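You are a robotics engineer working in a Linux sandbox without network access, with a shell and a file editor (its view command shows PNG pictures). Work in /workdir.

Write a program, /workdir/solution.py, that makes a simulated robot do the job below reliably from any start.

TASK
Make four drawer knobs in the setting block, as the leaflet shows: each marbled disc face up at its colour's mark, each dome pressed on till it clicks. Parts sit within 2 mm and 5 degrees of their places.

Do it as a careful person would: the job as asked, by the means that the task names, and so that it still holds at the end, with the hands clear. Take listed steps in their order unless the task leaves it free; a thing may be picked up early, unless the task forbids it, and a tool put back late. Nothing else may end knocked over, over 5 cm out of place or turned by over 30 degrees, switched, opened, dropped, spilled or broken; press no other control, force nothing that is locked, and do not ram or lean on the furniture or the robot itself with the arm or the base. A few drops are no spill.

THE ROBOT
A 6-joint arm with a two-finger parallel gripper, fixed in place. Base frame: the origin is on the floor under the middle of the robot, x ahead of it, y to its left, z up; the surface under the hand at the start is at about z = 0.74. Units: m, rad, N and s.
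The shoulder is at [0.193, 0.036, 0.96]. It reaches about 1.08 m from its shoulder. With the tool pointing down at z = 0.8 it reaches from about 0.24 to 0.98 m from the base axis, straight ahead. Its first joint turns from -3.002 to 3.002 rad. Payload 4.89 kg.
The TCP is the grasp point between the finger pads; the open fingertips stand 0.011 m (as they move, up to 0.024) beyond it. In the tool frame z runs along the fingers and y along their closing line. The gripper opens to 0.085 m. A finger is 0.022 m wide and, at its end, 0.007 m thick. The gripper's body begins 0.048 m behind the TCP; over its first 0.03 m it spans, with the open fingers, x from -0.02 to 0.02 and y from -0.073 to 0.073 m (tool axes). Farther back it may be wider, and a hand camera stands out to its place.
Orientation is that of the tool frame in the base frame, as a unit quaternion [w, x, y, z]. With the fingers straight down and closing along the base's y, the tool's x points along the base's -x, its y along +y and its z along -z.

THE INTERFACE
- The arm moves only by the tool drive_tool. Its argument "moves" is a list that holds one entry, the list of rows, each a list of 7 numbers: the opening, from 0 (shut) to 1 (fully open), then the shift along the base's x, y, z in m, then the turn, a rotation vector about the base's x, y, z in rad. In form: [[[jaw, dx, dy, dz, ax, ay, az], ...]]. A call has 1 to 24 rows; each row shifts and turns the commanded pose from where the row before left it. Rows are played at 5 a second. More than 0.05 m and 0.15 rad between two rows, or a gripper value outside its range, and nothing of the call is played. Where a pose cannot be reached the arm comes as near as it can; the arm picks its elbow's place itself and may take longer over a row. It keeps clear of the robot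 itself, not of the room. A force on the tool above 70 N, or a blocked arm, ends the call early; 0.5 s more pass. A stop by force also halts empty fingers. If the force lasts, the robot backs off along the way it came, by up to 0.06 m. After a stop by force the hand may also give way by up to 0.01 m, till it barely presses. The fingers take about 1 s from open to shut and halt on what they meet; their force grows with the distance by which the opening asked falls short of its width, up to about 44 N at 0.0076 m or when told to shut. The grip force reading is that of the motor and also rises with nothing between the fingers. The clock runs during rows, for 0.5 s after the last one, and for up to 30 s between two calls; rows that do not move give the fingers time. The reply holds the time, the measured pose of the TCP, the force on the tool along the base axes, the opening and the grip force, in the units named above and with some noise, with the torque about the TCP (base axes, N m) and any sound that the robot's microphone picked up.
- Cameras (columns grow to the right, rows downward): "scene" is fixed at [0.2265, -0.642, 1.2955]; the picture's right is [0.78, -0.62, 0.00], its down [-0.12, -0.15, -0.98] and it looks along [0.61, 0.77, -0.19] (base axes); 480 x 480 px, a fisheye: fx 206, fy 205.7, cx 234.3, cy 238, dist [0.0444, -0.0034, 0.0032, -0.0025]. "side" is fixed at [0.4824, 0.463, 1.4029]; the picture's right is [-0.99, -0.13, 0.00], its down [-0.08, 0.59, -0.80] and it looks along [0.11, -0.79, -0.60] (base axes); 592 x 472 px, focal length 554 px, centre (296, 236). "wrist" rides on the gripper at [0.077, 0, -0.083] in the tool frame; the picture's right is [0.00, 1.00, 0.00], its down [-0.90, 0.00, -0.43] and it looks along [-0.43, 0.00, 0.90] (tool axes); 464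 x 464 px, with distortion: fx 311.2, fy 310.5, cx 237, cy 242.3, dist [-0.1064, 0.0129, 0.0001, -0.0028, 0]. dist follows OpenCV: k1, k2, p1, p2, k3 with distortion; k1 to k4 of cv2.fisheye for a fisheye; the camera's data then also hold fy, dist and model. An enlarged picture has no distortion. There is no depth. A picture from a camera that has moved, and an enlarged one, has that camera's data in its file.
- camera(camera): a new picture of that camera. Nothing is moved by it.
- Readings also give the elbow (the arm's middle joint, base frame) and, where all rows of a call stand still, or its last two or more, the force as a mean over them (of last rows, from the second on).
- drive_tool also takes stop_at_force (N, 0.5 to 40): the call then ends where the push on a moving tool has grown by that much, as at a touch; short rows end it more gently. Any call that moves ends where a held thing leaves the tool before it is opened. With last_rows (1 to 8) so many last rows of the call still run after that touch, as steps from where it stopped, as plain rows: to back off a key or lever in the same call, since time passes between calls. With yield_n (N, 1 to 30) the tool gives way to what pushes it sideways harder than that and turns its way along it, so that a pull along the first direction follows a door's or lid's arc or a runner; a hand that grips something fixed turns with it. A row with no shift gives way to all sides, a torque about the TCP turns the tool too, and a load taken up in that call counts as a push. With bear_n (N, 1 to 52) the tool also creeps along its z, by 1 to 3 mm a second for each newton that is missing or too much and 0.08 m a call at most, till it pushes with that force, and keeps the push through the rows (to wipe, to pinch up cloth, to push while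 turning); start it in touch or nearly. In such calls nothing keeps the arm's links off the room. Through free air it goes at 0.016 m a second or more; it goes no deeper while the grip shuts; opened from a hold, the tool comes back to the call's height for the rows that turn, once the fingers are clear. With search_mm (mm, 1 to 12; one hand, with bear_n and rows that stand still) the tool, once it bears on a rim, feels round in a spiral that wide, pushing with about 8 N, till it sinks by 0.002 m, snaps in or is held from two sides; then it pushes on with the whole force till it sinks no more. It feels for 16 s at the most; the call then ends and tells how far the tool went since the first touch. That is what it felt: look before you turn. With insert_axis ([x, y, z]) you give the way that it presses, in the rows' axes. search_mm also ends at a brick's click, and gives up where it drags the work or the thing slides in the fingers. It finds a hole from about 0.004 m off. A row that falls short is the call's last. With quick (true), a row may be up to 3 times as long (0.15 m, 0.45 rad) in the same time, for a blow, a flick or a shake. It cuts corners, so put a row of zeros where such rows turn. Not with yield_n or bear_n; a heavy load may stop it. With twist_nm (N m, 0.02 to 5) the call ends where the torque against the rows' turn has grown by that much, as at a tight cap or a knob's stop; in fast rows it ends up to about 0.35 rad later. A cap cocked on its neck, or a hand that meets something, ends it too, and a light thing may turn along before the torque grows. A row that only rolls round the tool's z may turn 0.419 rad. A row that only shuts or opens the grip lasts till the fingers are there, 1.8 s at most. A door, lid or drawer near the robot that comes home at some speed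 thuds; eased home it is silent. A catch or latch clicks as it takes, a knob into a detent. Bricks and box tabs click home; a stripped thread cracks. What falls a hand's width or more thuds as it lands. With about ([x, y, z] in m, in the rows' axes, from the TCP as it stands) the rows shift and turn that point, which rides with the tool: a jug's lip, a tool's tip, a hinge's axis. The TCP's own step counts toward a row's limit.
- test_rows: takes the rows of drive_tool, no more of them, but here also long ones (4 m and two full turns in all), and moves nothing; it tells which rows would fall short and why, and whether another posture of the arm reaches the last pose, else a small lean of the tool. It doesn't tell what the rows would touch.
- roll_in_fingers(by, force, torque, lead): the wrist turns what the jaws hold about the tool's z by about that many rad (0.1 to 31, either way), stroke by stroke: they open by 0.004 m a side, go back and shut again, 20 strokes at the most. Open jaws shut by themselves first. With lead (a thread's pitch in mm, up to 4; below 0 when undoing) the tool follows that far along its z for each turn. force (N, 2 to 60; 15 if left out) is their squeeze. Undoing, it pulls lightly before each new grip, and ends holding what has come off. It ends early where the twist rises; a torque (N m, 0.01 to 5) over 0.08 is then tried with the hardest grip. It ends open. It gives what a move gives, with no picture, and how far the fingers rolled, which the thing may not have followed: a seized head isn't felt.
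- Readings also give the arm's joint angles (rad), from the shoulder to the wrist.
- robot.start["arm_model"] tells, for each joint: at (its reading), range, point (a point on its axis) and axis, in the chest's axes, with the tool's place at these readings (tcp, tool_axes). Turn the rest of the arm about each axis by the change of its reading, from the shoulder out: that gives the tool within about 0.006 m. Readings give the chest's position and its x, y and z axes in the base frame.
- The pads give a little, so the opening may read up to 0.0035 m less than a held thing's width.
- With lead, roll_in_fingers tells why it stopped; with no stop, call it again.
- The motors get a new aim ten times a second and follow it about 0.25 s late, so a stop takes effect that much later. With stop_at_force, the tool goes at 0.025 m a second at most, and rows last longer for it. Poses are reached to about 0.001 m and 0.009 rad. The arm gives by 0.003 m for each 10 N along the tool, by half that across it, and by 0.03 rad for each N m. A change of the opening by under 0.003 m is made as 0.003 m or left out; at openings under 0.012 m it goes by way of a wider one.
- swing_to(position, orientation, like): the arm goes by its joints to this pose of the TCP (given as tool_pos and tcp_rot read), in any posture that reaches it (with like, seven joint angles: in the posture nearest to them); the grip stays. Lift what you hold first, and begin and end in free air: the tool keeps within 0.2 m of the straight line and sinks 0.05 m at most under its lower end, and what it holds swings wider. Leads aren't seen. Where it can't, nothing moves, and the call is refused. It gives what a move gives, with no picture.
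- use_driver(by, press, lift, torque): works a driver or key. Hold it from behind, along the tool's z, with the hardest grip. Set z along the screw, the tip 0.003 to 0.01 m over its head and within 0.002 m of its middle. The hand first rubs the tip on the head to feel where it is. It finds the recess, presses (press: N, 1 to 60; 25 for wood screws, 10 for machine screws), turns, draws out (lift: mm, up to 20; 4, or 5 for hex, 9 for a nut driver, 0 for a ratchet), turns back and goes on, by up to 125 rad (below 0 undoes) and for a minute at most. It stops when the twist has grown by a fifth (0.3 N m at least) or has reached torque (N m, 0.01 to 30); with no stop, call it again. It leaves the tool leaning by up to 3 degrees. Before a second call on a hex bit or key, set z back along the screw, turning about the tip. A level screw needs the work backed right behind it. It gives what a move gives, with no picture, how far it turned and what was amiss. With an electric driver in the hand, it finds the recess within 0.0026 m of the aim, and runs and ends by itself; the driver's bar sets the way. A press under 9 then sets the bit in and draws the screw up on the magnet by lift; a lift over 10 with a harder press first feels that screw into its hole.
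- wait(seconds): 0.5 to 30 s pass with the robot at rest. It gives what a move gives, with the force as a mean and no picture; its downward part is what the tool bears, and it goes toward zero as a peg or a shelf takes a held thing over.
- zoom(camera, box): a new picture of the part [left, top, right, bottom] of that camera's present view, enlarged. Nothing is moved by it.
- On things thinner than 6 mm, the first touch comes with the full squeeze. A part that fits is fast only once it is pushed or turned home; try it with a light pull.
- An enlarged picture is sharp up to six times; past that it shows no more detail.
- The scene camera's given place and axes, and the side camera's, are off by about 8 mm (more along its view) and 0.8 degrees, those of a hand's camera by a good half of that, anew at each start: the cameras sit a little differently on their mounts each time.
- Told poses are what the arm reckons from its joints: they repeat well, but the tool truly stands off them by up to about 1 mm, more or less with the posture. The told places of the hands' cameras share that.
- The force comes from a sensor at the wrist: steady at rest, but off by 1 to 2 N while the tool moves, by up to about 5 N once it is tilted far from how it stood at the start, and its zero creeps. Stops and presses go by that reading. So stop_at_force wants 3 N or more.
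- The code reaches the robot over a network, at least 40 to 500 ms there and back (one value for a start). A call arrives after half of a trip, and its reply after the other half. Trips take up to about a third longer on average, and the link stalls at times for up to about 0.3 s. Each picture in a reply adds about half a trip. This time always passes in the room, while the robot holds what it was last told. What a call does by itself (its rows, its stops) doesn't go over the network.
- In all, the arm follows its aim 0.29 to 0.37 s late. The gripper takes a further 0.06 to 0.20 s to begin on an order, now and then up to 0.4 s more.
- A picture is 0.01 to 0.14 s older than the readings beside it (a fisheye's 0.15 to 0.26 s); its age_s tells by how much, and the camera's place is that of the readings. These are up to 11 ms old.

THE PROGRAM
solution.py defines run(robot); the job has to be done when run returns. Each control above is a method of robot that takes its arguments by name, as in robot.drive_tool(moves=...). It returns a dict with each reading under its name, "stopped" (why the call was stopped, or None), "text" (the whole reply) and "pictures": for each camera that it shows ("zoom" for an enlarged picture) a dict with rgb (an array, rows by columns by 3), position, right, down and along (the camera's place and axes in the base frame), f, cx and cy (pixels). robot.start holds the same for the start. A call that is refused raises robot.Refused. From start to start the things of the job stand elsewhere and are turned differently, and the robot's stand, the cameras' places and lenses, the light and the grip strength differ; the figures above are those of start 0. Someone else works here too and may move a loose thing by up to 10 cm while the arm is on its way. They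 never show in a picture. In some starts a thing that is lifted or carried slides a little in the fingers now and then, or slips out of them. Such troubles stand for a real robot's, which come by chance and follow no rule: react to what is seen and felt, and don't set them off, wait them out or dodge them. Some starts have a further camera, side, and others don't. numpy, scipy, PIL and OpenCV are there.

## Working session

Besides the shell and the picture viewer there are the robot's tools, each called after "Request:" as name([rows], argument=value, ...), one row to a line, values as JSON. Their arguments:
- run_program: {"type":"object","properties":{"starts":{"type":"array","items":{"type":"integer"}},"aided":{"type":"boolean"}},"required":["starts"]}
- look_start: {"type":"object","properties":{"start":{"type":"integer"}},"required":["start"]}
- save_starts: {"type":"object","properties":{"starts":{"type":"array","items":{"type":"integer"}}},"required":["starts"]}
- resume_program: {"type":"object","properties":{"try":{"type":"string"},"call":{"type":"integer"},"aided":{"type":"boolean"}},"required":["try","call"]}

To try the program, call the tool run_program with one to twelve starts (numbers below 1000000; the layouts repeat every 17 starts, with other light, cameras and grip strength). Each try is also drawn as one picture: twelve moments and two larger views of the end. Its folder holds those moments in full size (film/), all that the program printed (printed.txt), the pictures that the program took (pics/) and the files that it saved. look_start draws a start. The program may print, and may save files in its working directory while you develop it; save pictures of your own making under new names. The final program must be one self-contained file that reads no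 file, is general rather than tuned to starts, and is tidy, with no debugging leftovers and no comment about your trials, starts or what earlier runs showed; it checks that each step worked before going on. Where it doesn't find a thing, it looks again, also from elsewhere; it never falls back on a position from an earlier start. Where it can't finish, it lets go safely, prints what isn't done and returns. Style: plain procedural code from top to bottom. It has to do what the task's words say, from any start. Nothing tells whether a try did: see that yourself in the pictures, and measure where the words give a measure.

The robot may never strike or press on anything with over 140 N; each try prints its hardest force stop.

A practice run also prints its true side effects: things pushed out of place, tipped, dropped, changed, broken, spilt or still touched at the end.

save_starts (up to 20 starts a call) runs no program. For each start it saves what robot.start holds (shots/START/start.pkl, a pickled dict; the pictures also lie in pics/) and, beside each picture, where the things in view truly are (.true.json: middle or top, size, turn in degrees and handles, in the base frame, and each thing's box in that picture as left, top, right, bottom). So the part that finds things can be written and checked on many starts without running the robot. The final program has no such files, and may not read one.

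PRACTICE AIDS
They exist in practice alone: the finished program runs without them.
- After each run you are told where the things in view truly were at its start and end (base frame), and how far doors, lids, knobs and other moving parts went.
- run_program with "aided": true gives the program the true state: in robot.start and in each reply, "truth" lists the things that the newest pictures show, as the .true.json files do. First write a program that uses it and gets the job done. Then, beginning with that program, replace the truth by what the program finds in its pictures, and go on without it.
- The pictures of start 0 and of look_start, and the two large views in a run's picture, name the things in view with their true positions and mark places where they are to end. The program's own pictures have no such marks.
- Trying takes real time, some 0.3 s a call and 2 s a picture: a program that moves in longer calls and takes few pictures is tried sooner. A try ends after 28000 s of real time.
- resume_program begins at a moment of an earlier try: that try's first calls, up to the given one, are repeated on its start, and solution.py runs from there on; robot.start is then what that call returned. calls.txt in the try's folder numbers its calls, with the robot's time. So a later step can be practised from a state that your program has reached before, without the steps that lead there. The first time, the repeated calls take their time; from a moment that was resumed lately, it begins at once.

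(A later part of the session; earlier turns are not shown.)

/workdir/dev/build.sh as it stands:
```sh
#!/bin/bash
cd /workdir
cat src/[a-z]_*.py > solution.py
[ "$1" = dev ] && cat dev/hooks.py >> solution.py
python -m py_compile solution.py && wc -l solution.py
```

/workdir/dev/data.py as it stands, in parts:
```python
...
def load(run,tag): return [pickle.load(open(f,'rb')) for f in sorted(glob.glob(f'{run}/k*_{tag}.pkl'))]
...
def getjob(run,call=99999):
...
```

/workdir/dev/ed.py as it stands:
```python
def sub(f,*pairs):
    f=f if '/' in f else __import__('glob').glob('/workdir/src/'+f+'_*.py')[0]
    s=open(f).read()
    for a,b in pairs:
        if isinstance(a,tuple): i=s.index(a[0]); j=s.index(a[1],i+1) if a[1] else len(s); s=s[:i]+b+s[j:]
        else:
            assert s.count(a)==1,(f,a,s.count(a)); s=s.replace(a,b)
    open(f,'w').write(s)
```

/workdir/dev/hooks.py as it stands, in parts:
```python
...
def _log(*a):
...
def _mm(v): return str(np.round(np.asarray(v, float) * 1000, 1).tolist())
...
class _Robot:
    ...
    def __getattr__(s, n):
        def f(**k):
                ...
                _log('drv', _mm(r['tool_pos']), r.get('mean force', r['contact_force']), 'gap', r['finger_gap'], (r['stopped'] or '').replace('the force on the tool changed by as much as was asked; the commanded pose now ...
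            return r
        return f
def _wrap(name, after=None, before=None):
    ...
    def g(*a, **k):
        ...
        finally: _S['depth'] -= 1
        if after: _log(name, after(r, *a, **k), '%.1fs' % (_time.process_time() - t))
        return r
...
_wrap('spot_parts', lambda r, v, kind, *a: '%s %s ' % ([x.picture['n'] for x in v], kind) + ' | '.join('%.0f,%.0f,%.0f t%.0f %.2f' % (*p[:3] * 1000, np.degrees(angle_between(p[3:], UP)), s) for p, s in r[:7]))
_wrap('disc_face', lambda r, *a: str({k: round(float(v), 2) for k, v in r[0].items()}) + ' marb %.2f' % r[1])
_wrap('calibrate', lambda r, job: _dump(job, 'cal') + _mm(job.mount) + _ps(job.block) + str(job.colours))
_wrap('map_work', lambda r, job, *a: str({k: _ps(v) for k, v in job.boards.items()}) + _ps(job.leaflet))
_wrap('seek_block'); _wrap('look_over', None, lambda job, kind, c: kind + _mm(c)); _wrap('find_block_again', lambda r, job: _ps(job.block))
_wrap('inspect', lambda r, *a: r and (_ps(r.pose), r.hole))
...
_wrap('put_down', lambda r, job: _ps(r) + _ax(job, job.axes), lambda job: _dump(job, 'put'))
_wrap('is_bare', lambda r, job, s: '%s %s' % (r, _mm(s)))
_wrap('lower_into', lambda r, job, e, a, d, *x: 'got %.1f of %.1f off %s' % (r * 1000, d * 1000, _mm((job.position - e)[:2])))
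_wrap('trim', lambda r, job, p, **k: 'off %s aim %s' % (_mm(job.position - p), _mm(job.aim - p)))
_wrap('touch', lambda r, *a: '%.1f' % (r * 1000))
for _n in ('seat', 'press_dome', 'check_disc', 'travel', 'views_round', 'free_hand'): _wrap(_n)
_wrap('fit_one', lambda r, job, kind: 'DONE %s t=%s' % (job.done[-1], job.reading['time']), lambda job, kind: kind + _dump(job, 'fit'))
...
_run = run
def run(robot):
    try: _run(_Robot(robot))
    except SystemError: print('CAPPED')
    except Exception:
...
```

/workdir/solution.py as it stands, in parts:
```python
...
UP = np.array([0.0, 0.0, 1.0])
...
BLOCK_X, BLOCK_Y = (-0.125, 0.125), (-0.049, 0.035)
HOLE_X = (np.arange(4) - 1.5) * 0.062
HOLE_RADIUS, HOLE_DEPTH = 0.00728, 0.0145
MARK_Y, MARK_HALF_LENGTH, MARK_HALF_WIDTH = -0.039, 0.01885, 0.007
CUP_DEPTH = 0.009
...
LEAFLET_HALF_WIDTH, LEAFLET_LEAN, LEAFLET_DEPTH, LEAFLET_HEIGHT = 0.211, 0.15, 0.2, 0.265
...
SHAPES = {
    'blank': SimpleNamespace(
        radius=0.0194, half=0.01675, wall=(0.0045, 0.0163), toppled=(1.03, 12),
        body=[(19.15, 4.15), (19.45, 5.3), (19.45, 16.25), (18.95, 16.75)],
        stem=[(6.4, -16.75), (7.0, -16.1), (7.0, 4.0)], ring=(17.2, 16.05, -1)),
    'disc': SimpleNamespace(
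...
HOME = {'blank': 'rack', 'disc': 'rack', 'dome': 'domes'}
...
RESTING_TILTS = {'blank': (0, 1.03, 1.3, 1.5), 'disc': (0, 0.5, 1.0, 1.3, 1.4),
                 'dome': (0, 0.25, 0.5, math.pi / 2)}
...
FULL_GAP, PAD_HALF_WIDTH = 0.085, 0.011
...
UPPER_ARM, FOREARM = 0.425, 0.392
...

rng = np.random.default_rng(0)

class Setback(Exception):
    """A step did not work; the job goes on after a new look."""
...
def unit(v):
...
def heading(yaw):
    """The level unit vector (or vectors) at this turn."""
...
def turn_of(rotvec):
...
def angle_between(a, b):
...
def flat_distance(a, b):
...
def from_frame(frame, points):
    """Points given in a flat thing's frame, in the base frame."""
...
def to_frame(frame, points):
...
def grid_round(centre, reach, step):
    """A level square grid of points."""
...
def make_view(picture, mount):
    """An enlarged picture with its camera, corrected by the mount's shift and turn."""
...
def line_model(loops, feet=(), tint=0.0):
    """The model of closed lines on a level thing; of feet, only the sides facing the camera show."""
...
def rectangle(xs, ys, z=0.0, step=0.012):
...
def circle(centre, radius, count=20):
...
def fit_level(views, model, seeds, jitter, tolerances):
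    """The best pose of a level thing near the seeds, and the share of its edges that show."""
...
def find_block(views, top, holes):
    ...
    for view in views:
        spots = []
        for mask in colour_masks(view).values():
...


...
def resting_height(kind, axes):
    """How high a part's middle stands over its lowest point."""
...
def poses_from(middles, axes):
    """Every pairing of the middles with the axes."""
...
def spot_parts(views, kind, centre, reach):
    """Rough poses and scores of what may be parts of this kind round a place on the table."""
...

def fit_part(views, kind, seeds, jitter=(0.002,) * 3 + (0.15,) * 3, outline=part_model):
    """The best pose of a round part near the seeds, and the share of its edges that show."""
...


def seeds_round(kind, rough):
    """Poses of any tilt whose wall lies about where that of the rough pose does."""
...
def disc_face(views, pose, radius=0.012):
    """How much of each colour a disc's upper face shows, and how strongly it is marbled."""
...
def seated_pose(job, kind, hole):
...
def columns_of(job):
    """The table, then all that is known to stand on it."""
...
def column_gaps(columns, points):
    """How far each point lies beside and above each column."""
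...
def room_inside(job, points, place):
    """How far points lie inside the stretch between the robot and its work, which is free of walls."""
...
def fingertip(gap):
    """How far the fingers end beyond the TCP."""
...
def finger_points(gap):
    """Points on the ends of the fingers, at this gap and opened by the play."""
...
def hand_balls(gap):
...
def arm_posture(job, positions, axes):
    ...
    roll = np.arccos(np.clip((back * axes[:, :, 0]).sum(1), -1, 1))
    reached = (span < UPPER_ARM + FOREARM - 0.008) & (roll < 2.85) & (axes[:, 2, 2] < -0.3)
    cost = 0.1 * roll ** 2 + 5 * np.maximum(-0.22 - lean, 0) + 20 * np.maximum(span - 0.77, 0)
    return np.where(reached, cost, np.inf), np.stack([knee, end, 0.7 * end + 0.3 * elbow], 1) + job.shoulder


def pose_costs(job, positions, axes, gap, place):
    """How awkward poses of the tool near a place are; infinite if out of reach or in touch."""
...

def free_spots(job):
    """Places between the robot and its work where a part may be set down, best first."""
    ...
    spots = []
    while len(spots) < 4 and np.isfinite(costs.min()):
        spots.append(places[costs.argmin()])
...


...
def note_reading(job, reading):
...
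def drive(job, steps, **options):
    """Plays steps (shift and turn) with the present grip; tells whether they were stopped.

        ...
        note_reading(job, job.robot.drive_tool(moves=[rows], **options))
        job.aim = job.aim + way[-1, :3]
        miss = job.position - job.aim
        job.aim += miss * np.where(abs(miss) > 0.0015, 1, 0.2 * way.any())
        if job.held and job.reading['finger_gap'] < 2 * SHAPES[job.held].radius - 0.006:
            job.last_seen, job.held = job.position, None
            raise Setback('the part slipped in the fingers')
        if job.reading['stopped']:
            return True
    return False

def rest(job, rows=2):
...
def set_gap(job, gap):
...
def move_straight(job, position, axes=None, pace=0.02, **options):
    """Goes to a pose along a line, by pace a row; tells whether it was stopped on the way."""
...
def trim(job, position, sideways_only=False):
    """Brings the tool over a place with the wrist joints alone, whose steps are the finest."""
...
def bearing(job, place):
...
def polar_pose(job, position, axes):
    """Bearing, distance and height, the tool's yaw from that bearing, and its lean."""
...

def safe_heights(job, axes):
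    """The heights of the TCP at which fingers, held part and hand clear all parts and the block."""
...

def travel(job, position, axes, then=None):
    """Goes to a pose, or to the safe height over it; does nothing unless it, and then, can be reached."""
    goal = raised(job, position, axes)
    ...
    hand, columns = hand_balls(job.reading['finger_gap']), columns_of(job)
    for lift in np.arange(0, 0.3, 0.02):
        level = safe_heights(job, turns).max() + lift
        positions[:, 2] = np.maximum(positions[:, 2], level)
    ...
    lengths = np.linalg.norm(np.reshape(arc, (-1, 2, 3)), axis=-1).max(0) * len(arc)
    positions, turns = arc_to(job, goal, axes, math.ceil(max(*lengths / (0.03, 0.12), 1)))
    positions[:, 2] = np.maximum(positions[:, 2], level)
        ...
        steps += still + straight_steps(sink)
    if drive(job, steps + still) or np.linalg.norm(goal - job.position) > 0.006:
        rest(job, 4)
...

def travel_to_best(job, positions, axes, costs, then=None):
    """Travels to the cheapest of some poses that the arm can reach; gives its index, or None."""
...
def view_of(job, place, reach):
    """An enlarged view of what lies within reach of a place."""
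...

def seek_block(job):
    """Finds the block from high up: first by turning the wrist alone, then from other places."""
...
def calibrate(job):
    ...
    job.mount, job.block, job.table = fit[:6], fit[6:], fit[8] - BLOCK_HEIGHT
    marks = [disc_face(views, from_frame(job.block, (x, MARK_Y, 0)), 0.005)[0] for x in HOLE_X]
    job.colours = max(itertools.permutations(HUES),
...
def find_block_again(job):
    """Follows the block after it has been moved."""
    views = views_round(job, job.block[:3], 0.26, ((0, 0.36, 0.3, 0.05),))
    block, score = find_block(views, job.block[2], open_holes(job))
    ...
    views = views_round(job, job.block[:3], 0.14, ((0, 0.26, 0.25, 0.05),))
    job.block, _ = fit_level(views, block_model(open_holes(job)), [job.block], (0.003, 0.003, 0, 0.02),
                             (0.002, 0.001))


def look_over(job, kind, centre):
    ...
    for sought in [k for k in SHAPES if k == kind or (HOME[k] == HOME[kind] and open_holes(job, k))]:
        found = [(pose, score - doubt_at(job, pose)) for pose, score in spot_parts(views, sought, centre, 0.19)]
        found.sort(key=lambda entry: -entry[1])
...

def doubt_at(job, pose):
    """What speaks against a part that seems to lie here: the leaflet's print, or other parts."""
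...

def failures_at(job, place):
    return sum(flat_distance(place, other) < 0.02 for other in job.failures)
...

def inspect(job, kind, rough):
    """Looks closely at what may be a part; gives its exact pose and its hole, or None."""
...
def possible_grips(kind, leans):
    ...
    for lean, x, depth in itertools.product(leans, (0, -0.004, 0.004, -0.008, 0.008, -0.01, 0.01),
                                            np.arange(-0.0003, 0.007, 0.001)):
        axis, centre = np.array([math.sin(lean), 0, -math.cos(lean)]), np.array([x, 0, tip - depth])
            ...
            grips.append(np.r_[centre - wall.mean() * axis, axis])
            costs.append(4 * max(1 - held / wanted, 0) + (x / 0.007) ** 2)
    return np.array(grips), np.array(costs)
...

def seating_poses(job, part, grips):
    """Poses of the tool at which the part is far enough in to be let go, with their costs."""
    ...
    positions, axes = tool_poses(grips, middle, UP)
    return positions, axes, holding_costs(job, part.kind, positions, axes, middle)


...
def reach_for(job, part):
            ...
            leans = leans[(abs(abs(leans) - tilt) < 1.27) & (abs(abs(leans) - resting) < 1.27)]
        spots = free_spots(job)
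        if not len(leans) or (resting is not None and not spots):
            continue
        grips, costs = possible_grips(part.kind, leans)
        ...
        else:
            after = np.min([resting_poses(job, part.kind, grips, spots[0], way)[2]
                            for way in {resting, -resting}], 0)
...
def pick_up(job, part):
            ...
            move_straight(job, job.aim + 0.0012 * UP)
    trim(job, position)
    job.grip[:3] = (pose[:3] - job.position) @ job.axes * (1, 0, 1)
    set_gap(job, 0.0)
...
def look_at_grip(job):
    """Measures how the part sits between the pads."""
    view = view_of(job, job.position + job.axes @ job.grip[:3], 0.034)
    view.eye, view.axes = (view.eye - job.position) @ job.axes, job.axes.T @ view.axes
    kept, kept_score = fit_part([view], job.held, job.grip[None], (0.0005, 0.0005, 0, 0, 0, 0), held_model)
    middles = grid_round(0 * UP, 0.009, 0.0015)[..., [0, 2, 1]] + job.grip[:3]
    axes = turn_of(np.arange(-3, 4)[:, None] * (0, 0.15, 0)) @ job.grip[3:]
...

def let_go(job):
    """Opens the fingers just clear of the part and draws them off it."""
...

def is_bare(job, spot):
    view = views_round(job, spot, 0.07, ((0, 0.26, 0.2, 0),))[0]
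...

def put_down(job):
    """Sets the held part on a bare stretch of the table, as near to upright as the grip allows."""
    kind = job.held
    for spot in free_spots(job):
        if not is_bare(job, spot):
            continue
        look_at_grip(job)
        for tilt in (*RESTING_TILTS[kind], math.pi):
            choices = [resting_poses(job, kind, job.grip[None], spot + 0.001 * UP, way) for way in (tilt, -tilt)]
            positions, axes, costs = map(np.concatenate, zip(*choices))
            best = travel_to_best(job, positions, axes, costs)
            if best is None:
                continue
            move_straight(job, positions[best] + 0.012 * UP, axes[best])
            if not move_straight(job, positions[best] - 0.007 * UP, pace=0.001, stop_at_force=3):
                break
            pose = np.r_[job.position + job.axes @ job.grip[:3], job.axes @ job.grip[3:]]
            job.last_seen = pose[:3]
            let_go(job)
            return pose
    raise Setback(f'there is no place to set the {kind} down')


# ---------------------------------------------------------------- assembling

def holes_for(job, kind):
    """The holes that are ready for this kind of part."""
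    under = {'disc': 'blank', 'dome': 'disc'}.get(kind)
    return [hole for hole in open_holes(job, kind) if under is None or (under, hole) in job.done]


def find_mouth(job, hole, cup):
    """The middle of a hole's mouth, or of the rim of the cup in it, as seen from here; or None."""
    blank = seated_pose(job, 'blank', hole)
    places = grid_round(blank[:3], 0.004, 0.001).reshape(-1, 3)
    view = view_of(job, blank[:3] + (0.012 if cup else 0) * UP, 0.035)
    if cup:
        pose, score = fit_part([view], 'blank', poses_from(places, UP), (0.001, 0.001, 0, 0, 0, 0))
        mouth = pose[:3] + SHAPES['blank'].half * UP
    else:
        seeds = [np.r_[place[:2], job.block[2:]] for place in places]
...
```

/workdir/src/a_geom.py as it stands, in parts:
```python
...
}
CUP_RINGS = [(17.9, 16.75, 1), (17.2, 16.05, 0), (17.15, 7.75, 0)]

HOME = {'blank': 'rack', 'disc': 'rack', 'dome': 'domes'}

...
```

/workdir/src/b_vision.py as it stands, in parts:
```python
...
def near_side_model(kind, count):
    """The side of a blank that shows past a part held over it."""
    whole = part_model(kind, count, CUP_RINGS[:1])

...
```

View /workdir/my/m.png

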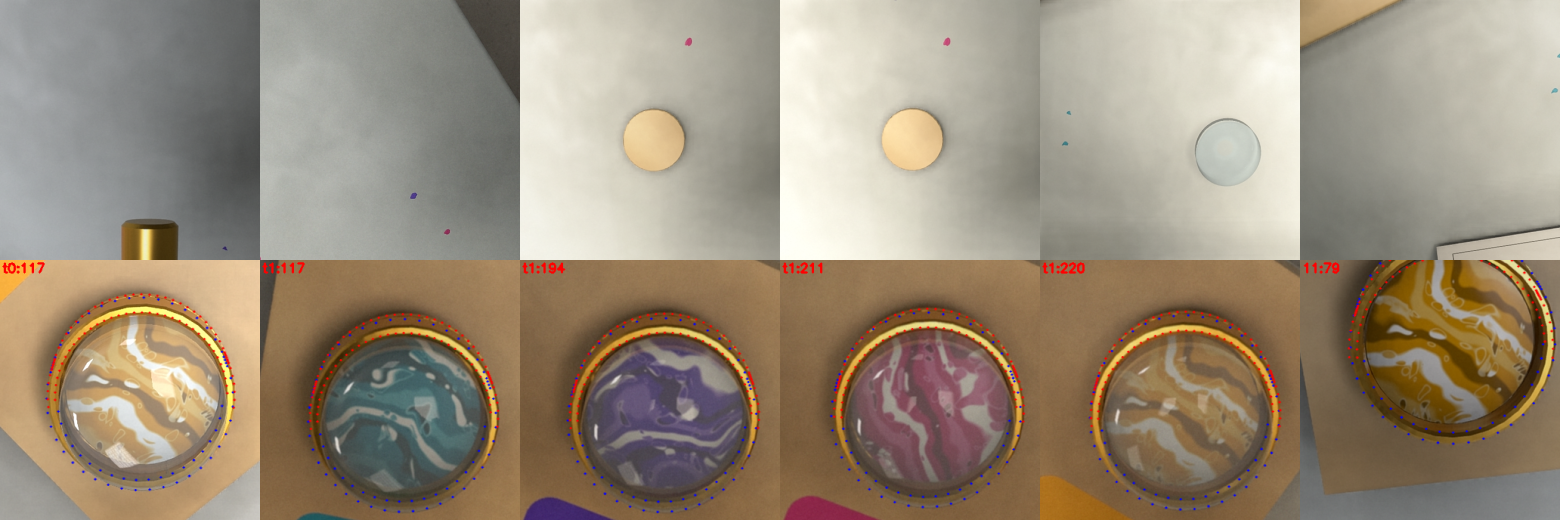

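```bash
cd /workdir && grep -A4 "fit_part \[79\]" runs/010_start11/log.txt | cut -c1-150; grep -h " touch " runs/010_start*/log.txt | grep -v drv | awk '{printf "%s ",$3}'; echo; grep -h "snap" runs/010_start*/log.txt | awk '{printf "%s ",$8}'; echo; cat > /tmp/e2.py <<'EOF'
exec(open('/workdir/dev/ed.py').read())
sub('a',("CUP_RINGS = [(17.9, 16.75, 1), (17.2, 16.05, 0), (17.15, 7.75, 0)]\n",
"""CUP_RINGS = [(17.9, 16.75, 1), (17.2, 16.05, 0), (17.15, 7.75, 0)]
RIM_RINGS = [(17.9, 16.75, 1), (19.45, 16.25, 1)]
"""))
sub('b',("CUP_RINGS[:1]","RIM_RINGS"))
sub('d',
("reached = (span < UPPER_ARM + FOREARM - 0.008) & (roll < 2.85) & (axes[:, 2, 2] < -0.3)",
 "reached = (0.165 < span) & (span < UPPER_ARM + FOREARM - 0.008) & (roll < 2.85) & (axes[:, 2, 2] < -0.3)"),
("cost = 0.1 * roll ** 2 + 5 * np.maximum(-0.22 - lean, 0) + 20 * np.maximum(span - 0.77, 0)",
 "cost = 0.1 * roll ** 2 + 5 * np.maximum(-0.22 - lean, 0) + 20 * abs(span - np.clip(span, 0.21, 0.77))"),
(("def free_spots(job):","    spots = []"),
'''def room_round(job, places):
    return column_gaps(columns_of(job)[1:], places)[0].min(-1)


def free_spots(job):
    """Places between the robot and its work where a part may be set down, best first."""
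    places = grid_round(np.r_[job.block[:2], job.table], 0.4, 0.02).reshape(-1, 3)
    room, out = room_round(job, places), flat_distance(places, job.shoulder)
    costs = abs(room - 0.11) + 0.1 * flat_distance(places, job.boards['domes']) + np.maximum(0.42 - out, 0)
    costs[(room < 0.075) | (room_inside(job, places, job.block) < 0.12)] = np.inf
'''),
("while len(spots) < 4 and","while len(spots) < 6 and"))
sub('e',
("""        job.aim = job.aim + way[-1, :3]
""","""        job.clicked |= any(word in str(job.reading.get('heard')) for word in ('snap', 'click'))
        job.aim = job.aim + way[-1, :3]
"""),
("""            job.last_seen, job.held = job.position, None
            raise Setback('the part slipped in the fingers')
        if job.reading['stopped']:
""","""            job.last_seen, job.held = job.position, None
            job.falls.append(job.position)
            raise Setback('the part slipped from the fingers')
        if job.reading['stopped'] or 'out of reach' in job.reading['text']:
"""),
(("def safe_heights(job, axes):","def travel(job"),
'''def safe_heights(job, positions, axes):
    """The heights of the TCP at which the hand clears all parts and the block.

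    A part is carried no higher than it has to be, so that it stays near if it falls."""
    gap = job.reading['finger_gap']
    balls = np.r_[hand_balls(gap), np.pad(finger_points(gap), ((0, 0), (0, 1)))]
    depth = (balls[:, 3] - axes[..., 2, :] @ balls[:, :3].T).max(-1)
    if not job.held:
        return job.table + TRAVEL_HEIGHT + depth
    depth = np.maximum(depth, resting_height(job.held, axes @ job.grip[3:]) - axes[..., 2, :] @ job.grip[:3])
    columns = columns_of(job)
    near = column_gaps(columns, positions + axes @ job.grip[:3])[0] < 0.04
    return np.maximum((near * columns[:, 6]).max(-1), job.table + LOOSE_HEIGHT) + 0.01 + depth


def raised(job, positions, axes):
    return positions + np.maximum(safe_heights(job, positions, axes) - positions[..., 2], 0)[..., None] * UP


'''),
("level = safe_heights(job, turns).max() + lift","level = safe_heights(job, positions, turns).max() + lift"),
("for lift in np.arange(0, 0.3, 0.02):","for lift in np.arange(0, 0.3, 0.01):"),
("math.ceil(max(*lengths / (0.03, 0.12), 1)))","math.ceil(max(*lengths / (0.02 if job.held else 0.03, 0.12), 1)))"),
(("    if drive(job, steps + still) or","def travel_to_best"),
"""    if drive(job, steps + still) and job.reading['stopped']:
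        raise Setback('the arm met something on its way')
    return np.linalg.norm(goal - job.position) < 0.006


"""),
('"""Goes to a pose, or to the safe height over it; does nothing unless it, and then, can be reached."""',
 '"""Goes to a pose, or to the safe height over it, if that and the place then are in reach; tells if it did."""'))
sub('f',
("marks = [disc_face(views, from_frame(job.block, (x, MARK_Y, 0)), 0.005)[0] for x in HOLE_X]",
 "marks = [face_of(views, np.r_[from_frame(job.block, (x, MARK_Y, 0)), UP], 0.005)[0] for x in HOLE_X]"),
('''    """Follows the block after it has been moved."""
''','''    """Looks where the block is now; tells whether it has been moved."""
    corners = rectangle(BLOCK_X, BLOCK_Y)
    before = from_frame(job.block, corners)
'''),
("""(0.003, 0.003, 0, 0.02),
                             (0.002, 0.001))
""","""(0.003, 0.003, 0, 0.02),
                             (0.002, 0.001))
    return flat_distance(before, from_frame(job.block, corners)).max() > 0.002
"""),
("found = [(pose, score - doubt_at(job, pose)) for pose, score in spot_parts(views, sought, centre, 0.19)]",
 """found = [(pose, score - doubt_at(job, views, sought, pose))
                 for pose, score in spot_parts(views, sought, centre, 0.19)]"""),
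(("def doubt_at(job, pose):","def failures_at"),
'''def doubt_at(job, views, kind, pose):
    """What speaks against a part that seems to lie here: other things in its place, or its looks."""
    if job.leaflet is not None:
        x, y, _ = to_frame(job.leaflet, pose[:3])
        if abs(x) < LEAFLET_HALF_WIDTH + 0.3 * y and y > -0.005:
            return 1.0
    others = [other for _, other in job.loose] + [seated_pose(job, *entry) for entry in job.done if entry[0] == kind]
    if any(flat_distance(pose, other) < 0.016 for other in others):
        return 1.0
    hover = hover_of(job, kind, pose)
    doubt = min(20 * abs(hover - np.clip(hover, -0.017 if kind == 'blank' else -0.004, 0.004)), 0.3)
    doubt += 0.15 * any(flat_distance(pose, seated_pose(job, *entry)) < 0.012 for entry in job.done)
    if kind == 'disc':
        shares = face_of(views, pose)[0]
        doubt += 0.3 * all(abs(facing(view, pose)) < 0.4 for view in views)
        doubt -= 0.3 * min(max(shares[job.colours[hole]] for hole in open_holes(job, kind)), 0.6)
    return doubt


'''),
(("def inspect(job, kind, rough):",None),
'''def dome_way_up(job, views, pose):
    """Tells a dome's top from its base, by a further view from across its axis and by how it would rest."""
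    stance = (0, 0.22, 1.05, 0.4) if abs(pose[5]) > 0.5 else (0, 0.21, 0.05, 0)
    views = views + views_round(job, pose[:3], 0.045, [stance])
    first = fit_part(views, 'dome', seeds_round('dome', pose))
    twin = np.r_[first[0][:3] + 2 * np.mean(SHAPES['dome'].wall) * first[0][3:], -first[0][3:]]
    return max(first, fit_part(views, 'dome', twin[None], FINE),
               key=lambda fit: fit[1] - 30 * min(abs(hover_of(job, 'dome', fit[0])), 0.004))


def disc_way_up(job, views, pose, score):
    """Tells a disc's marbled face from its plain back; gives its pose and the holes that it may belong to."""
    if sum(facing(view, pose) for view in views) < 0:
        pose = pose * (1, 1, 1, -1, -1, -1)
    shares, marbling = face_of([max(views, key=lambda view: facing(view, pose))], pose)
    colour = max(shares, key=shares.get)
    if marbling > 0.5 and shares[colour] > 0.3:
        return pose, [job.colours.index(colour)]
    return pose * (1, 1, 1, -1, -1, -1), open_holes(job, 'disc') if score > 0.72 else []


def inspect(job, kind, rough):
    """Looks closely at what may be a part; gives its exact pose and its hole, or None."""
    set_gap(job, FULL_GAP)
    views = views_round(job, rough[:3], 0.045, ((-0.64, 0.225, 0.7, 0), (0.64, 0.225, 0.7, 0)))
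    job.loose = [part for part in job.loose if flat_distance(part[1], rough) > 0.02]
    pose, score = fit_part(views, kind, seeds_round(kind, rough), FINE if kind == 'disc' else COARSE)
    holes = open_holes(job, kind)
    if kind == 'dome' and score > 0.45:
        pose, score = dome_way_up(job, views, pose)
    if kind == 'disc':
        pose, holes = disc_way_up(job, views, pose, score)
    if abs(pose[5]) > math.cos(0.07):
        pose[3:] = UP * np.sign(pose[5])
    hover = hover_of(job, kind, pose)
    if -0.002 < hover < 0:
        pose[2] -= hover
    holes = [hole for hole in holes if hole in ready_holes(job, kind)]
    if score < 0.55 or hover < -0.017 or not holes:
        return None
    hole = max(holes, key=lambda hole: flat_distance(pose, seated_pose(job, kind, hole)))
    return SimpleNamespace(kind=kind, pose=pose, hole=hole)


def bare_spot(job):
    """A stretch of the table that has been seen to be free, for setting parts down."""
    if job.spot is not None and room_round(job, job.spot) > 0.06:
        return job.spot
    for spot in free_spots(job):
        with contextlib.suppress(Setback):
            if shows_bare_table(views_round(job, spot, 0.05, ((0, 0.26, 0.1, 0),))[0], spot):
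                job.spot = spot
                return spot
    raise Setback('there is no free place on the table')


'''),
("def seek_block(job):",'''def ready_holes(job, kind):
    """The holes where this kind of part comes next."""
    under = {'disc': 'blank', 'dome': 'disc'}.get(kind)
    return [hole for hole in open_holes(job, kind) if under is None or (under, hole) in job.done]


def seek_block(job):'''))
sub('c',("def fit_part(views, kind, seeds, jitter=(0.002,) * 3 + (0.15,) * 3, outline=part_model):","def fit_part(views, kind, seeds, jitter=COARSE, outline=part_model):"))
sub('a',("rng = np.random","""# How far the numbers of a part's pose are varied in a fit.
COARSE, FINE = (0.002,) * 3 + (0.15,) * 3, (0.001,) * 3 + (0.06,) * 3

rng = np.random"""))
sub('g',
("np.arange(-0.0003, 0.007, 0.001)):","np.arange(-0.0003, 0.009, 0.001)):"),
("costs.append(4 * max(1 - held / wanted, 0) + (x / 0.007) ** 2)","costs.append(4 * max(1 - held / wanted, 0) + (x / 0.007) ** 2 + (-30 if kind == 'blank' else 30) * depth)"),
("""    return positions, axes, holding_costs(job, part.kind, positions, axes, middle)
""","""    return positions, axes, holding_costs(job, part.kind, positions + spare * UP, axes, middle)
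"""),
("def seating_poses(job, part, grips):","def seating_poses(job, part, grips, spare=0.0):"),
("""        spots = free_spots(job)
        if not len(leans) or (resting is not None and not spots):
""","""        if not len(leans):
"""),
("resting_poses(job, part.kind, grips, spots[0], way)[2]","resting_poses(job, part.kind, grips, bare_spot(job), way)[2]"),
("""    trim(job, position)
    job.grip[:3]""","""    trim(job, position)
    job.grip[:3]"""),
('''    """Measures how the part sits between the pads."""''','''    """Measures how the part sits between the pads; tells whether it has slid."""'''),
("(0.0005, 0.0005, 0, 0, 0, 0), held_model)","(0.0007, 0.0005, 0, 0, 0, 0), held_model)"),
(("    middles = grid_round(0 * UP, 0.009, 0.0015)","def let_go"),
"""    reach, step = (0.004, 0.0008) if job.held == 'disc' else (0.009, 0.0015)
    middles = grid_round(0 * UP, reach, step)[..., [0, 2, 1]] + job.grip[:3]
    axes = turn_of(np.arange(-6, 7)[:, None] * (0, 0.12, 0)) @ job.grip[3:]
    slid, slid_score = fit_part([view], job.held, poses_from(middles, axes),
                                (0.0007, 0.0005, 0.0007, 0.05, 0, 0.05), held_model)
    margin = 0.2 if job.held == 'dome' else 0.1
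    if np.linalg.norm(kept - job.grip) < 0.0018 and kept_score > max(slid_score - margin, 0.4):
        job.grip = kept
        return False
    if slid_score > 0.6 and job.held != 'dome':
        job.grip = slid
    return True


"""),
(("def is_bare(job, spot):",None),
'''def put_down(job):
    """Sets the held part on a bare stretch of the table, as near to upright as the grip allows."""
    kind, spot, job.begun = job.held, bare_spot(job), None
    look_at_grip(job)
    for tilt in (*RESTING_TILTS[kind], 2.0, 2.5, math.pi):
        choices = [resting_poses(job, kind, job.grip[None], spot + 0.001 * UP, way) for way in (tilt, -tilt)]
        positions, axes, costs = map(np.concatenate, zip(*choices))
        best = travel_to_best(job, positions, axes, costs)
        if best is None:
            continue
        if not (move_straight(job, positions[best] + 0.01 * UP, axes[best], 0.005, stop_at_force=5)
                or move_straight(job, positions[best] - 0.01 * UP, pace=0.001, stop_at_force=3)):
            job.spot = None
            break
        pose = np.r_[job.position + job.axes @ job.grip[:3], job.axes @ job.grip[3:]]
        job.last_seen = pose[:3]
        job.loose.append((kind, pose))
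        let_go(job)
        return pose
    raise Setback(f'there is no place to set the {kind} down')


# ---------------------------------------------------------------- assembling

def mouth_of(job, hole, cup):
    """Where the middle of a hole's mouth is expected, or that of the rim of the cup in it."""
    return from_frame(job.block, (HOLE_X[hole], 0, 2 * SHAPES['blank'].half - HOLE_DEPTH if cup else 0))


def find_mouth(job, hole, cup):
    """The middle of a mouth as seen from here, or None; and the view of it."""
    expected = mouth_of(job, hole, cup)
    places, view = grid_round(expected, 0.004, 0.001).reshape(-1, 3), view_of(job, expected, 0.036)
    if cup:
        half = SHAPES['blank'].half * UP
        pose, score = fit_part([view], 'blank', poses_from(places - half, UP), (0.001, 0.001, 0, 0, 0, 0),
                               near_side_model)
        mouth = pose[:3] + half
    else:
        pose, score = fit_level([view], line_model([circle(0 * UP, HOLE_RADIUS, 40)]),
                                np.pad(places, ((0, 0), (0, 1))), (0.001, 0.001, 0, 0), (0.001, 0.0003))
        mouth = pose[:3]
    return (mouth, view) if score > 0.5 and flat_distance(mouth, expected) < 0.004 else (None, view)


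def carry_beside(job, hole, axes):
    """Carries the part along the block's side to its hole, so that it passes over no other."""
    x, y, _ = to_frame(job.block, job.position + job.axes @ job.grip[:3])
    side = math.copysign(LANE, y if abs(y) > 0.6 * LANE else to_frame(job.block, job.shoulder)[1])
    stops = [HOLE_X[hole]] if abs(y) > 0.6 * LANE else [np.clip(x, -0.15, 0.15), HOLE_X[hole]]
    if abs(x - HOLE_X[hole]) > max(0.03, 0.6 * abs(y)):
        for stop in stops:
            travel(job, raised(job, from_frame(job.block, (stop, side, 0)) - axes @ job.grip[:3], axes), axes)


def hold_over(job, part):
    """Brings the held part low over its mouth, so far ahead that the camera sees the mouth past it."""
    shape, cup = SHAPES[part.kind], part.kind != 'blank'
    positions, axes, costs = seating_poses(job, part, job.grip[None], spare=0.004)
    if np.isfinite(costs.min()):
        carry_beside(job, part.hole, axes[costs.argmin()])
    camera, back = axes @ (job.camera_place - job.grip[:3]), unit(axes[:, :, 0] * (1, 1, 0))
    height = 0.022 + shape.half
    shadow = (height + shape.wall[0]) * (camera * back).sum(1) / camera[:, 2]
    ahead = np.maximum(shape.radius + (0.003 if cup else 0.011) - shadow, 0 if cup else 0.002)
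    middles = mouth_of(job, part.hole, cup) + height * UP - ahead[:, None] * back
    if travel_to_best(job, middles - axes @ job.grip[:3], axes, costs, then=positions) is None:
        raise Setback('there is no room at the setting block')


def lower_into(job, entry, axes, depth):
    """Lowers the tool through the place where the part enters; tells whether it got deep enough."""
    move_straight(job, entry + 0.015 * UP, axes, 0.006)
    if not move_straight(job, entry + 0.003 * UP, pace=0.004, stop_at_force=4):
        trim(job, entry, sideways_only=True)
        move_straight(job, job.aim - (depth + 0.006) * UP, pace=0.0012, stop_at_force=4)
    if job.held != 'disc' and -0.004 < entry[2] - job.position[2] < depth - 0.0018:
        drive(job, [np.zeros(6)] * 5, bear_n=10, search_mm=4, insert_axis=[0, 0, -1])
    return entry[2] - job.position[2] > depth - 0.0018


def seat(job, part):
    """Lowers the held part into its hole or cup and lets it go there."""
    shape = SHAPES[part.kind]
    for _ in range(3):
        job.begun, job.clicked = part.hole, False
        hold_over(job, part)
        if look_at_grip(job) and part.kind == 'dome':
            raise Setback('the dome slid in the fingers')
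        mouth, _ = find_mouth(job, part.hole, part.kind != 'blank')
        if mouth is None:
            find_block_again(job)
            continue
        axis = job.axes @ job.grip[3:]
        axes = turn_of(unit(np.cross(axis, UP)) * angle_between(axis, UP)) @ job.axes
        foot = axes @ (job.grip[:3] - shape.half * job.grip[3:])
        free = (finger_points(2 * shape.radius) @ axes[2]).min() - foot[2]
        depth = min(free, {'blank': HOLE_DEPTH, 'disc': CUP_DEPTH, 'dome': 0.0038}[part.kind])
        if np.isinf(holding_costs(job, part.kind, (mouth - foot + (0.004 - depth) * UP)[None], axes[None], mouth)[0]):
            continue
        if lower_into(job, mouth - foot, axes, depth):
            if part.kind == 'disc':
                move_straight(job, job.aim + 0.0006 * UP)
                trim(job, mouth - foot)
            job.last_seen = mouth
            let_go(job)
            return
        move_straight(job, job.aim + 0.02 * UP, pace=0.004)
    raise Setback(f'the {part.kind} does not go in')


def hand_over(job, rim, gap, height):
    """Poses of the upright hand with its fingertips a height over a rim, with their costs."""
    positions, axes = tool_poses(np.array([[0, 0, fingertip(gap) + height, *-UP]]), rim, UP)
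    return positions, axes, pose_costs(job, positions, axes, gap, rim)


def look_into(job, hole):
    """Brings the empty hand over a cup; gives the middle of its rim and the view of it."""
    for _ in range(3):
        expected = mouth_of(job, hole, True)
        positions, axes, costs = hand_over(job, expected, 0.0, 0.015)
        if travel_to_best(job, expected - axes @ (0.025, 0, 0.1), axes, costs, then=positions) is None:
            raise Setback('there is no room at the setting block')
        rim, view = find_mouth(job, hole, True)
        if rim is not None:
            return rim, view
        if not find_block_again(job):
            break
    raise Setback('a blank is not in its hole')


def touch(job, place):
    """Feels for a top with the shut fingers; gives how much higher than the place it lies."""
    set_gap(job, 0.0)
    position = place + fingertip(0) * UP
    move_straight(job, position + 0.03 * UP)
    if not move_straight(job, position + 0.005 * UP, pace=0.003, stop_at_force=4):
        move_straight(job, position - 0.006 * UP, pace=0.0012, stop_at_force=4)
    return job.position[2] - position[2]


def sweep_rim(job, rim):
    """Narrows the fingers just over a rim, from two sides, so that a part lying askew on it drops in."""
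    wide, narrow = 0.056, 0.035
    move_straight(job, job.aim + 0.025 * UP, pace=0.006)
    set_gap(job, wide)
    for _ in range(2):
        positions, axes, costs = hand_over(job, rim, narrow, 0.001)
        best = travel_to_best(job, positions, axes, costs + 20 * abs(axes[:, :, 1] @ job.axes[:, 1]))
        if best is None:
            return
        if move_straight(job, positions[best], axes[best], 0.003, stop_at_force=4):
            move_straight(job, job.aim + 0.002 * UP)
        set_gap(job, narrow)
        set_gap(job, wide)


def feel_top(job, kind, hole, highest):
    """Sets the fingertips on the part in a cup, righting it if it stands too high; gives a view of it."""
    for last in (False, False, True):
        rim, view = look_into(job, hole)
        top = np.r_[rim[:2], seated_pose(job, kind, hole)[2] + SHAPES[kind].half]
        height = touch(job, top)
        if height < -0.0026:
            raise Setback(f'there is no {kind} in the cup')
        if height < highest:
            return top, view
        if not last:
            sweep_rim(job, rim)
    raise Setback(f'the {kind} does not lie flat in its cup')


def check_disc(job, hole):
    top, view = feel_top(job, 'disc', hole, 0.0015)
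    move_straight(job, job.aim + 0.02 * UP, pace=0.006)
    shares, marbling = face_of([view], np.r_[top, UP], 0.01)
    if marbling < 0.3 or shares[job.colours[hole]] < 0.15:
        raise Setback(f'no {job.colours[hole]} marbled face shows in its cup')


def press_dome(job, hole):
    """Presses a dome down with the shut fingers, a little harder each time, till it clicks."""
    unloaded = job.force
    feel_top(job, 'dome', hole, 0.0035)
    for _ in range(20):
        if job.clicked or job.force[2] - unloaded[2] > 55:
            break
        drive(job, [np.r_[-0.0005 * UP, 0 * UP]] * 4 + [np.zeros(6)] * 2)
    move_straight(job, job.aim + 0.04 * UP, pace=0.008)
    if not job.clicked:
        raise Setback('a dome did not click')


def places_to_seek(job, kind):
    """Where a part was last, its board, where parts fell, the block, and the table round these."""
    def round_about(place, distance):
        return place[:3] + distance * heading(bearing(job, place) + np.array([0, 2, 1, 3]) * math.pi / 2)

    if job.last_seen is not None:
        place, job.last_seen = job.last_seen, None
        yield place
    yield job.boards[HOME[kind]]
    yield from reversed(job.falls)
    yield job.boards[HOME[kind]]
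    for place in (*reversed(job.falls), job.boards[HOME[kind]]):
        yield from round_about(place, 0.14)
    for place in (job.block, *job.boards.values()):
        yield from (place, *round_about(place, 0.22))


def find_part(job, kind):
    searched = []
    for place in places_to_seek(job, kind):
        if all(flat_distance(place, other) > 0.06 for other in searched) and room_inside(job, place[:3], job.block) > 0:
            searched.append(place)
            with contextlib.suppress(Setback):
                for rough in look_over(job, kind, on_table(job, place))[:3]:
                    job.failures.append(rough)
                    part = inspect(job, kind, rough)
                    if part:
                        job.failures.pop()
                        return part
    job.setbacks += 4
    raise Setback(f'no {kind} was found')


def fetch(job, kind):
    """Finds a loose part and takes it so that it can be seated, turning it upright if need be."""
    part = find_part(job, kind)
    for _ in range(4):
        job.last_seen = part.pose[:3]
        try:
            if pick_up(job, part):
                return part
        except Setback:
            job.failures.append(part.pose)
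            raise
        part = inspect(job, kind, put_down(job))
        if not part:
            break
    raise Setback(f'the {kind} did not come to lie upright')


def fit_one(job, kind):
    """Fits one more part to its knob and checks it there; one that fell right there is checked first."""
    if job.begun is None or flat_distance(job.last_seen, mouth_of(job, job.begun, False)) > 0.025:
        job.begun = None
        seat(job, fetch(job, kind))
    hole, job.begun = job.begun, None
    {'blank': look_into, 'disc': check_disc, 'dome': press_dome}[kind](job, hole)
    job.done.append((kind, hole))
    job.last_seen = None


def free_hand(job):
    """After a setback: lifts the hand clear and sets down what it still holds."""
    for _ in range(3):
        with contextlib.suppress(Setback):
            move_straight(job, raised(job, job.aim, job.axes), pace=0.008)
            if not job.held:
                return
            put_down(job)
    with contextlib.suppress(Setback):
        move_straight(job, on_table(job, job.aim), pace=0.003, stop_at_force=4)
        let_go(job)


def new_job(robot):
    """All that is known, filled in as the work goes on."""
    start = robot.start
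    job = SimpleNamespace(
        robot=robot, lens=start['pictures']['wrist'], mount=np.zeros(6), opening=1.0, table=0.74,
        shoulder=np.add(start['chest position'], start['arm_model']['point'][0]),
        block=None, colours=None, leaflet=None, boards={}, spot=None, loose=[], done=[],
        aim=np.array(start['tool_pos']), held=None, grip=None, clicked=False,
        setbacks=0, failures=[], falls=[], last_seen=None, begun=None)
    note_reading(job, start)
    camera = make_view(job.lens, job.mount)
    job.camera_place, job.camera_axes = (camera.eye - job.position) @ job.axes, job.axes.T @ camera.axes
    return job


def survey(job):
    for spread in (0.4, 0.7, 0.3, 0.9):
        try:
            seek_block(job)
            calibrate(job)
            map_work(job, spread)
            return
        except (Setback, job.robot.Refused) as setback:
            print(f'Looking again: {setback}.')


def fit_all(job, kind):
    while ready_holes(job, kind) and job.setbacks < 15:
        try:
            fit_one(job, kind)
        except (Setback, job.robot.Refused) as setback:
            print(f'Trying again: {setback}.')
            job.setbacks += 1
            free_hand(job)
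    job.setbacks, job.failures, job.falls, job.last_seen, job.begun = 0, [], [], None, None


def run(robot):
    job = new_job(robot)
    survey(job)
    if job.boards:
        for kind in SHAPES:
            fit_all(job, kind)
        free_hand(job)
    missing = [f'{kind} of knob {hole + 1}' for kind in SHAPES for hole in open_holes(job, kind)]
    print('Not done: ' + ', '.join(missing) + '.' if missing else 'All four knobs are made.')
'''))
s=open('/workdir/dev/hooks.py').read()
s=s.replace("_wrap('disc_face', lambda r, *a: str({k: round(float(v), 2) for k, v in r[0].items()}) + ' marb %.2f' % r[1])","_wrap('face_of', lambda r, v, *a: len(v) == 1 and '%s %.2f marb %.2f' % (max(r[0], key=r[0].get), max(r[0].values()), r[1]))")
s=s.replace("        if after: _log(name, after(r, *a, **k), '%.1fs' % (_time.process_time() - t))","        if after and (msg := after(r, *a, **k)) is not False: _log(name, msg, '%.1fs' % (_time.process_time() - t))")
s=s.replace("_wrap('is_bare', lambda r, job, s:","_wrap('shows_bare_table', lambda r, v, s:")
s=s.replace("'got %.1f of %.1f off %s' % (r * 1000,","'%s got %.1f of %.1f off %s' % (r, (e - job.position)[2] * 1000,")
s=s.replace("_wrap('look_over', None,","_wrap('look_over', lambda r, *a: ' | '.join('%.0f,%.0f,%.0f' % tuple(p[:3] * 1000) for p in r),")
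s=s.replace("for _n in ('seat',","_wrap('sweep_rim', lambda *a: 'done')\nfor _n in ('feel_top', 'look_into', 'hold_over', 'seat',")
s=s.replace("            return r\n        return f","""            if n == 'drive_tool' and ('bear_n' in k or 'out of reach' in r['text']):
                _log('TEXT', _mm(r['tool_pos']), r['contact_force'], [x[:260] for x in r['text'].split('\\n') if x.split(':')[0] not in ('time', 'tool_pos', 'tcp_rot', 'contact_force', 'mean force', 'moment', 'finger_gap', 'gripper_force', 'joint angles', 'elbow', 'chest position', 'chest axes') and 'joints allow' not in x])
            return r
        return f""")
s=s.replace("    try: _run(_Robot(robot))\n","""    try:
        if _RESUME: _resume(_Robot(robot))
        else: _run(_Robot(robot))
""")
s+='''
_RESUME = None
def _resume(robot):
    job = _S['job'] = SimpleNamespace(**{**dict(spot=None, clicked=False, setbacks=0, falls=[]), **_pickle.loads(_RESUME)}, robot=robot)
    note_reading(job, robot.start if 'tool_pos' in robot.start else robot.wait(seconds=0.5))
    _scenario(job)
'''
open('/workdir/dev/hooks.py','w').write(s)
EOF
python /tmp/e2.py && cat > dev/resume.py <<'EOF'
# resume.py RUN call scenario.py : builds solution.py that resumes with the job dumped at that call
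import sys,os,pickle,glob
os.system('/workdir/dev/build.sh dev')
run,call,sc=sys.argv[1],int(sys.argv[2]),sys.argv[3]
f=glob.glob(f'/workdir/runs/{run}/job{call:04d}_*.pkl')[0]; d=pickle.load(open(f,'rb'))
shape=d['lens']['rgb'].shape; d['lens']=dict(d['lens']); import numpy as np
d['lens']['rgb']=np.zeros((*shape[:2],0)); d['reading']={k:v for k,v in d['reading'].items() if k in ('finger_gap',)}
open('/workdir/solution.py','a').write('\n_RESUME = %r\n'%pickle.dumps(d)+open(sc).read())
EOF
cat > /tmp/sc.py <<'EOF'
_CAP = 260
def _scenario(job):
    job.begun = None; job.falls = [job.last_seen]
    fit_all(job, 'disc')
EOF
ls runs/010_start5/job033* runs/010_start3/job0299*; python dev/resume.py 010_start5 335 /tmp/sc.py; python -m pyflakes solution.py 2>&1 | head
cat > /tmp/t.py <<'EOF'
exec(open('/workdir/dev/data.py').read())
job=getjob('010_start5',348); job.spot=free_spots(job)[0]; print(free_spots(job))
def travel_to_best(job,positions,axes,costs,then=None):
    b=costs.argmin(); print('n',np.isfinite(costs).sum(),costs[b],np.degrees(polar_pose(job,positions[b],axes[b])[3:])); return b if np.isfinite(costs[b]) else None
for p in ([.7023,-.3517,.742],[.59,-.2,.742],[.45,-.3,.742],[.85,-.2,.742]):
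    t=time.time(); r=reach_for(job,SimpleNamespace(kind='disc',pose=np.r_[p,-UP],hole=3)); print(job.grip*1000,time.time()-t)
    for tilt in RESTING_TILTS['disc']:
        ch=[resting_poses(job,'disc',job.grip[None],job.spot+.001*UP,w) for w in (tilt,-tilt)]; P,A,C=map(np.concatenate,zip(*ch))
        if np.isfinite(C.min()): print('  rest',tilt,end=' '); travel_to_best(job,P,A,C); break
EOF
python /tmp/t.py
```

```text
c385    fit_part [79] blank [567.8, -386.5, 773.5] tilt 0.0 dir 0 0.96 TRUTH err [0.8, 0.5, -1.5] tilt 0 hover -33.5 0.4s
c385    disc_face {'gold': 0.67, 'teal': 0.0, 'purple': 0.0, 'pink': 0.0} marb 1.98 0.0s
c388     drv [567.5, -386.1, 815.0] [0.5, -1.1, 0.5] gap 0.0  
c389     drv [567.6, -386.5, 809.2] [0.7, -1.0, 1.1] gap 0.0 stopped in row 8: touch 
c389    touch -0.3 0.0s
-1.1 -1.2 -1.0 -1.4 1.0 0.7 0.8 0.8 0.0 0.0 -0.2 -0.1 1.8 1.9 1.9 1.9 -0.5 -0.4 -0.4 -0.3 1.9 1.7 1.6 1.7 -1.1 -1.0 -0.8 -1.1 0.9 1.0 -0.3 -0.4 -0.4 0.0 -0.1 -0.1 -3.9 1.8 1.9 2.0 
31.67] 25.77] 25.56] 36.04] 22.45] 30.75] 35.02] 34.59] 35.84] 24.2] 17.98] 19.09] 20.41] 25.01] 26.58] 20.71] 28.71] 
runs/010_start3/job0299_fit.pkl
runs/010_start5/job0335_fit.pkl
1695 solution.py
python3.13: No module named pyflakes
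[array([ 0.17, -0.45,  0.74]), array([ 0.21, -0.39,  0.74]), array([ 0.41, -0.23,  0.74]), array([ 0.47, -0.19,  0.74]), array([ 0.35, -0.29,  0.74]), array([ 0.53, -0.11,  0.74])]
n 0 inf [ 29.51   0.   -67.5    0.  ]
n 0 inf [27.97  0.   60.    0.  ]
n 1 5.230000408433439 [-120.3   -0.    60.     0. ]
[ -10.      0.     22.85 -866.03    0.    500.  ] 0.9707291126251221
  rest 1.4 n 15 0.47747884221435977 [-35.57   0.   -39.79   0.  ]
n 0 inf [ 21.45   0.   -67.5    0.  ]
n 0 inf [19.98  0.   60.    0.  ]
n 7 5.03805039771377 [99.19 -0.   60.    0.  ]
[ -10.      0.     22.85 -866.03    0.    500.  ] 1.0471503734588623
  rest 1.4 n 15 0.47747884221435977 [-35.57   0.   -39.79   0.  ]
n 0 inf [ 39.11   0.   -67.5    0.  ]
n 0 inf [36.2  0.  60.   0. ]
n 4 5.608433540013033 [126.17   0.    60.     0.  ]
[ -10.      0.     22.85 -866.03    0.    500.  ] 0.9832782745361328
  rest 1.4 n 15 0.47747884221435977 [-35.57   0.   -39.79   0.  ]
n 0 inf [ 14.57   0.   -67.5    0.  ]
n 2 5.852350870067285 [-114.7    0.    67.5    0. ]
[ -10.      0.     22.85 -923.88    0.    382.68] 0.46004748344421387
  rest 1.3 n 18 0.426761027697963 [-25.12  -0.   -38.02   0.  ]
```

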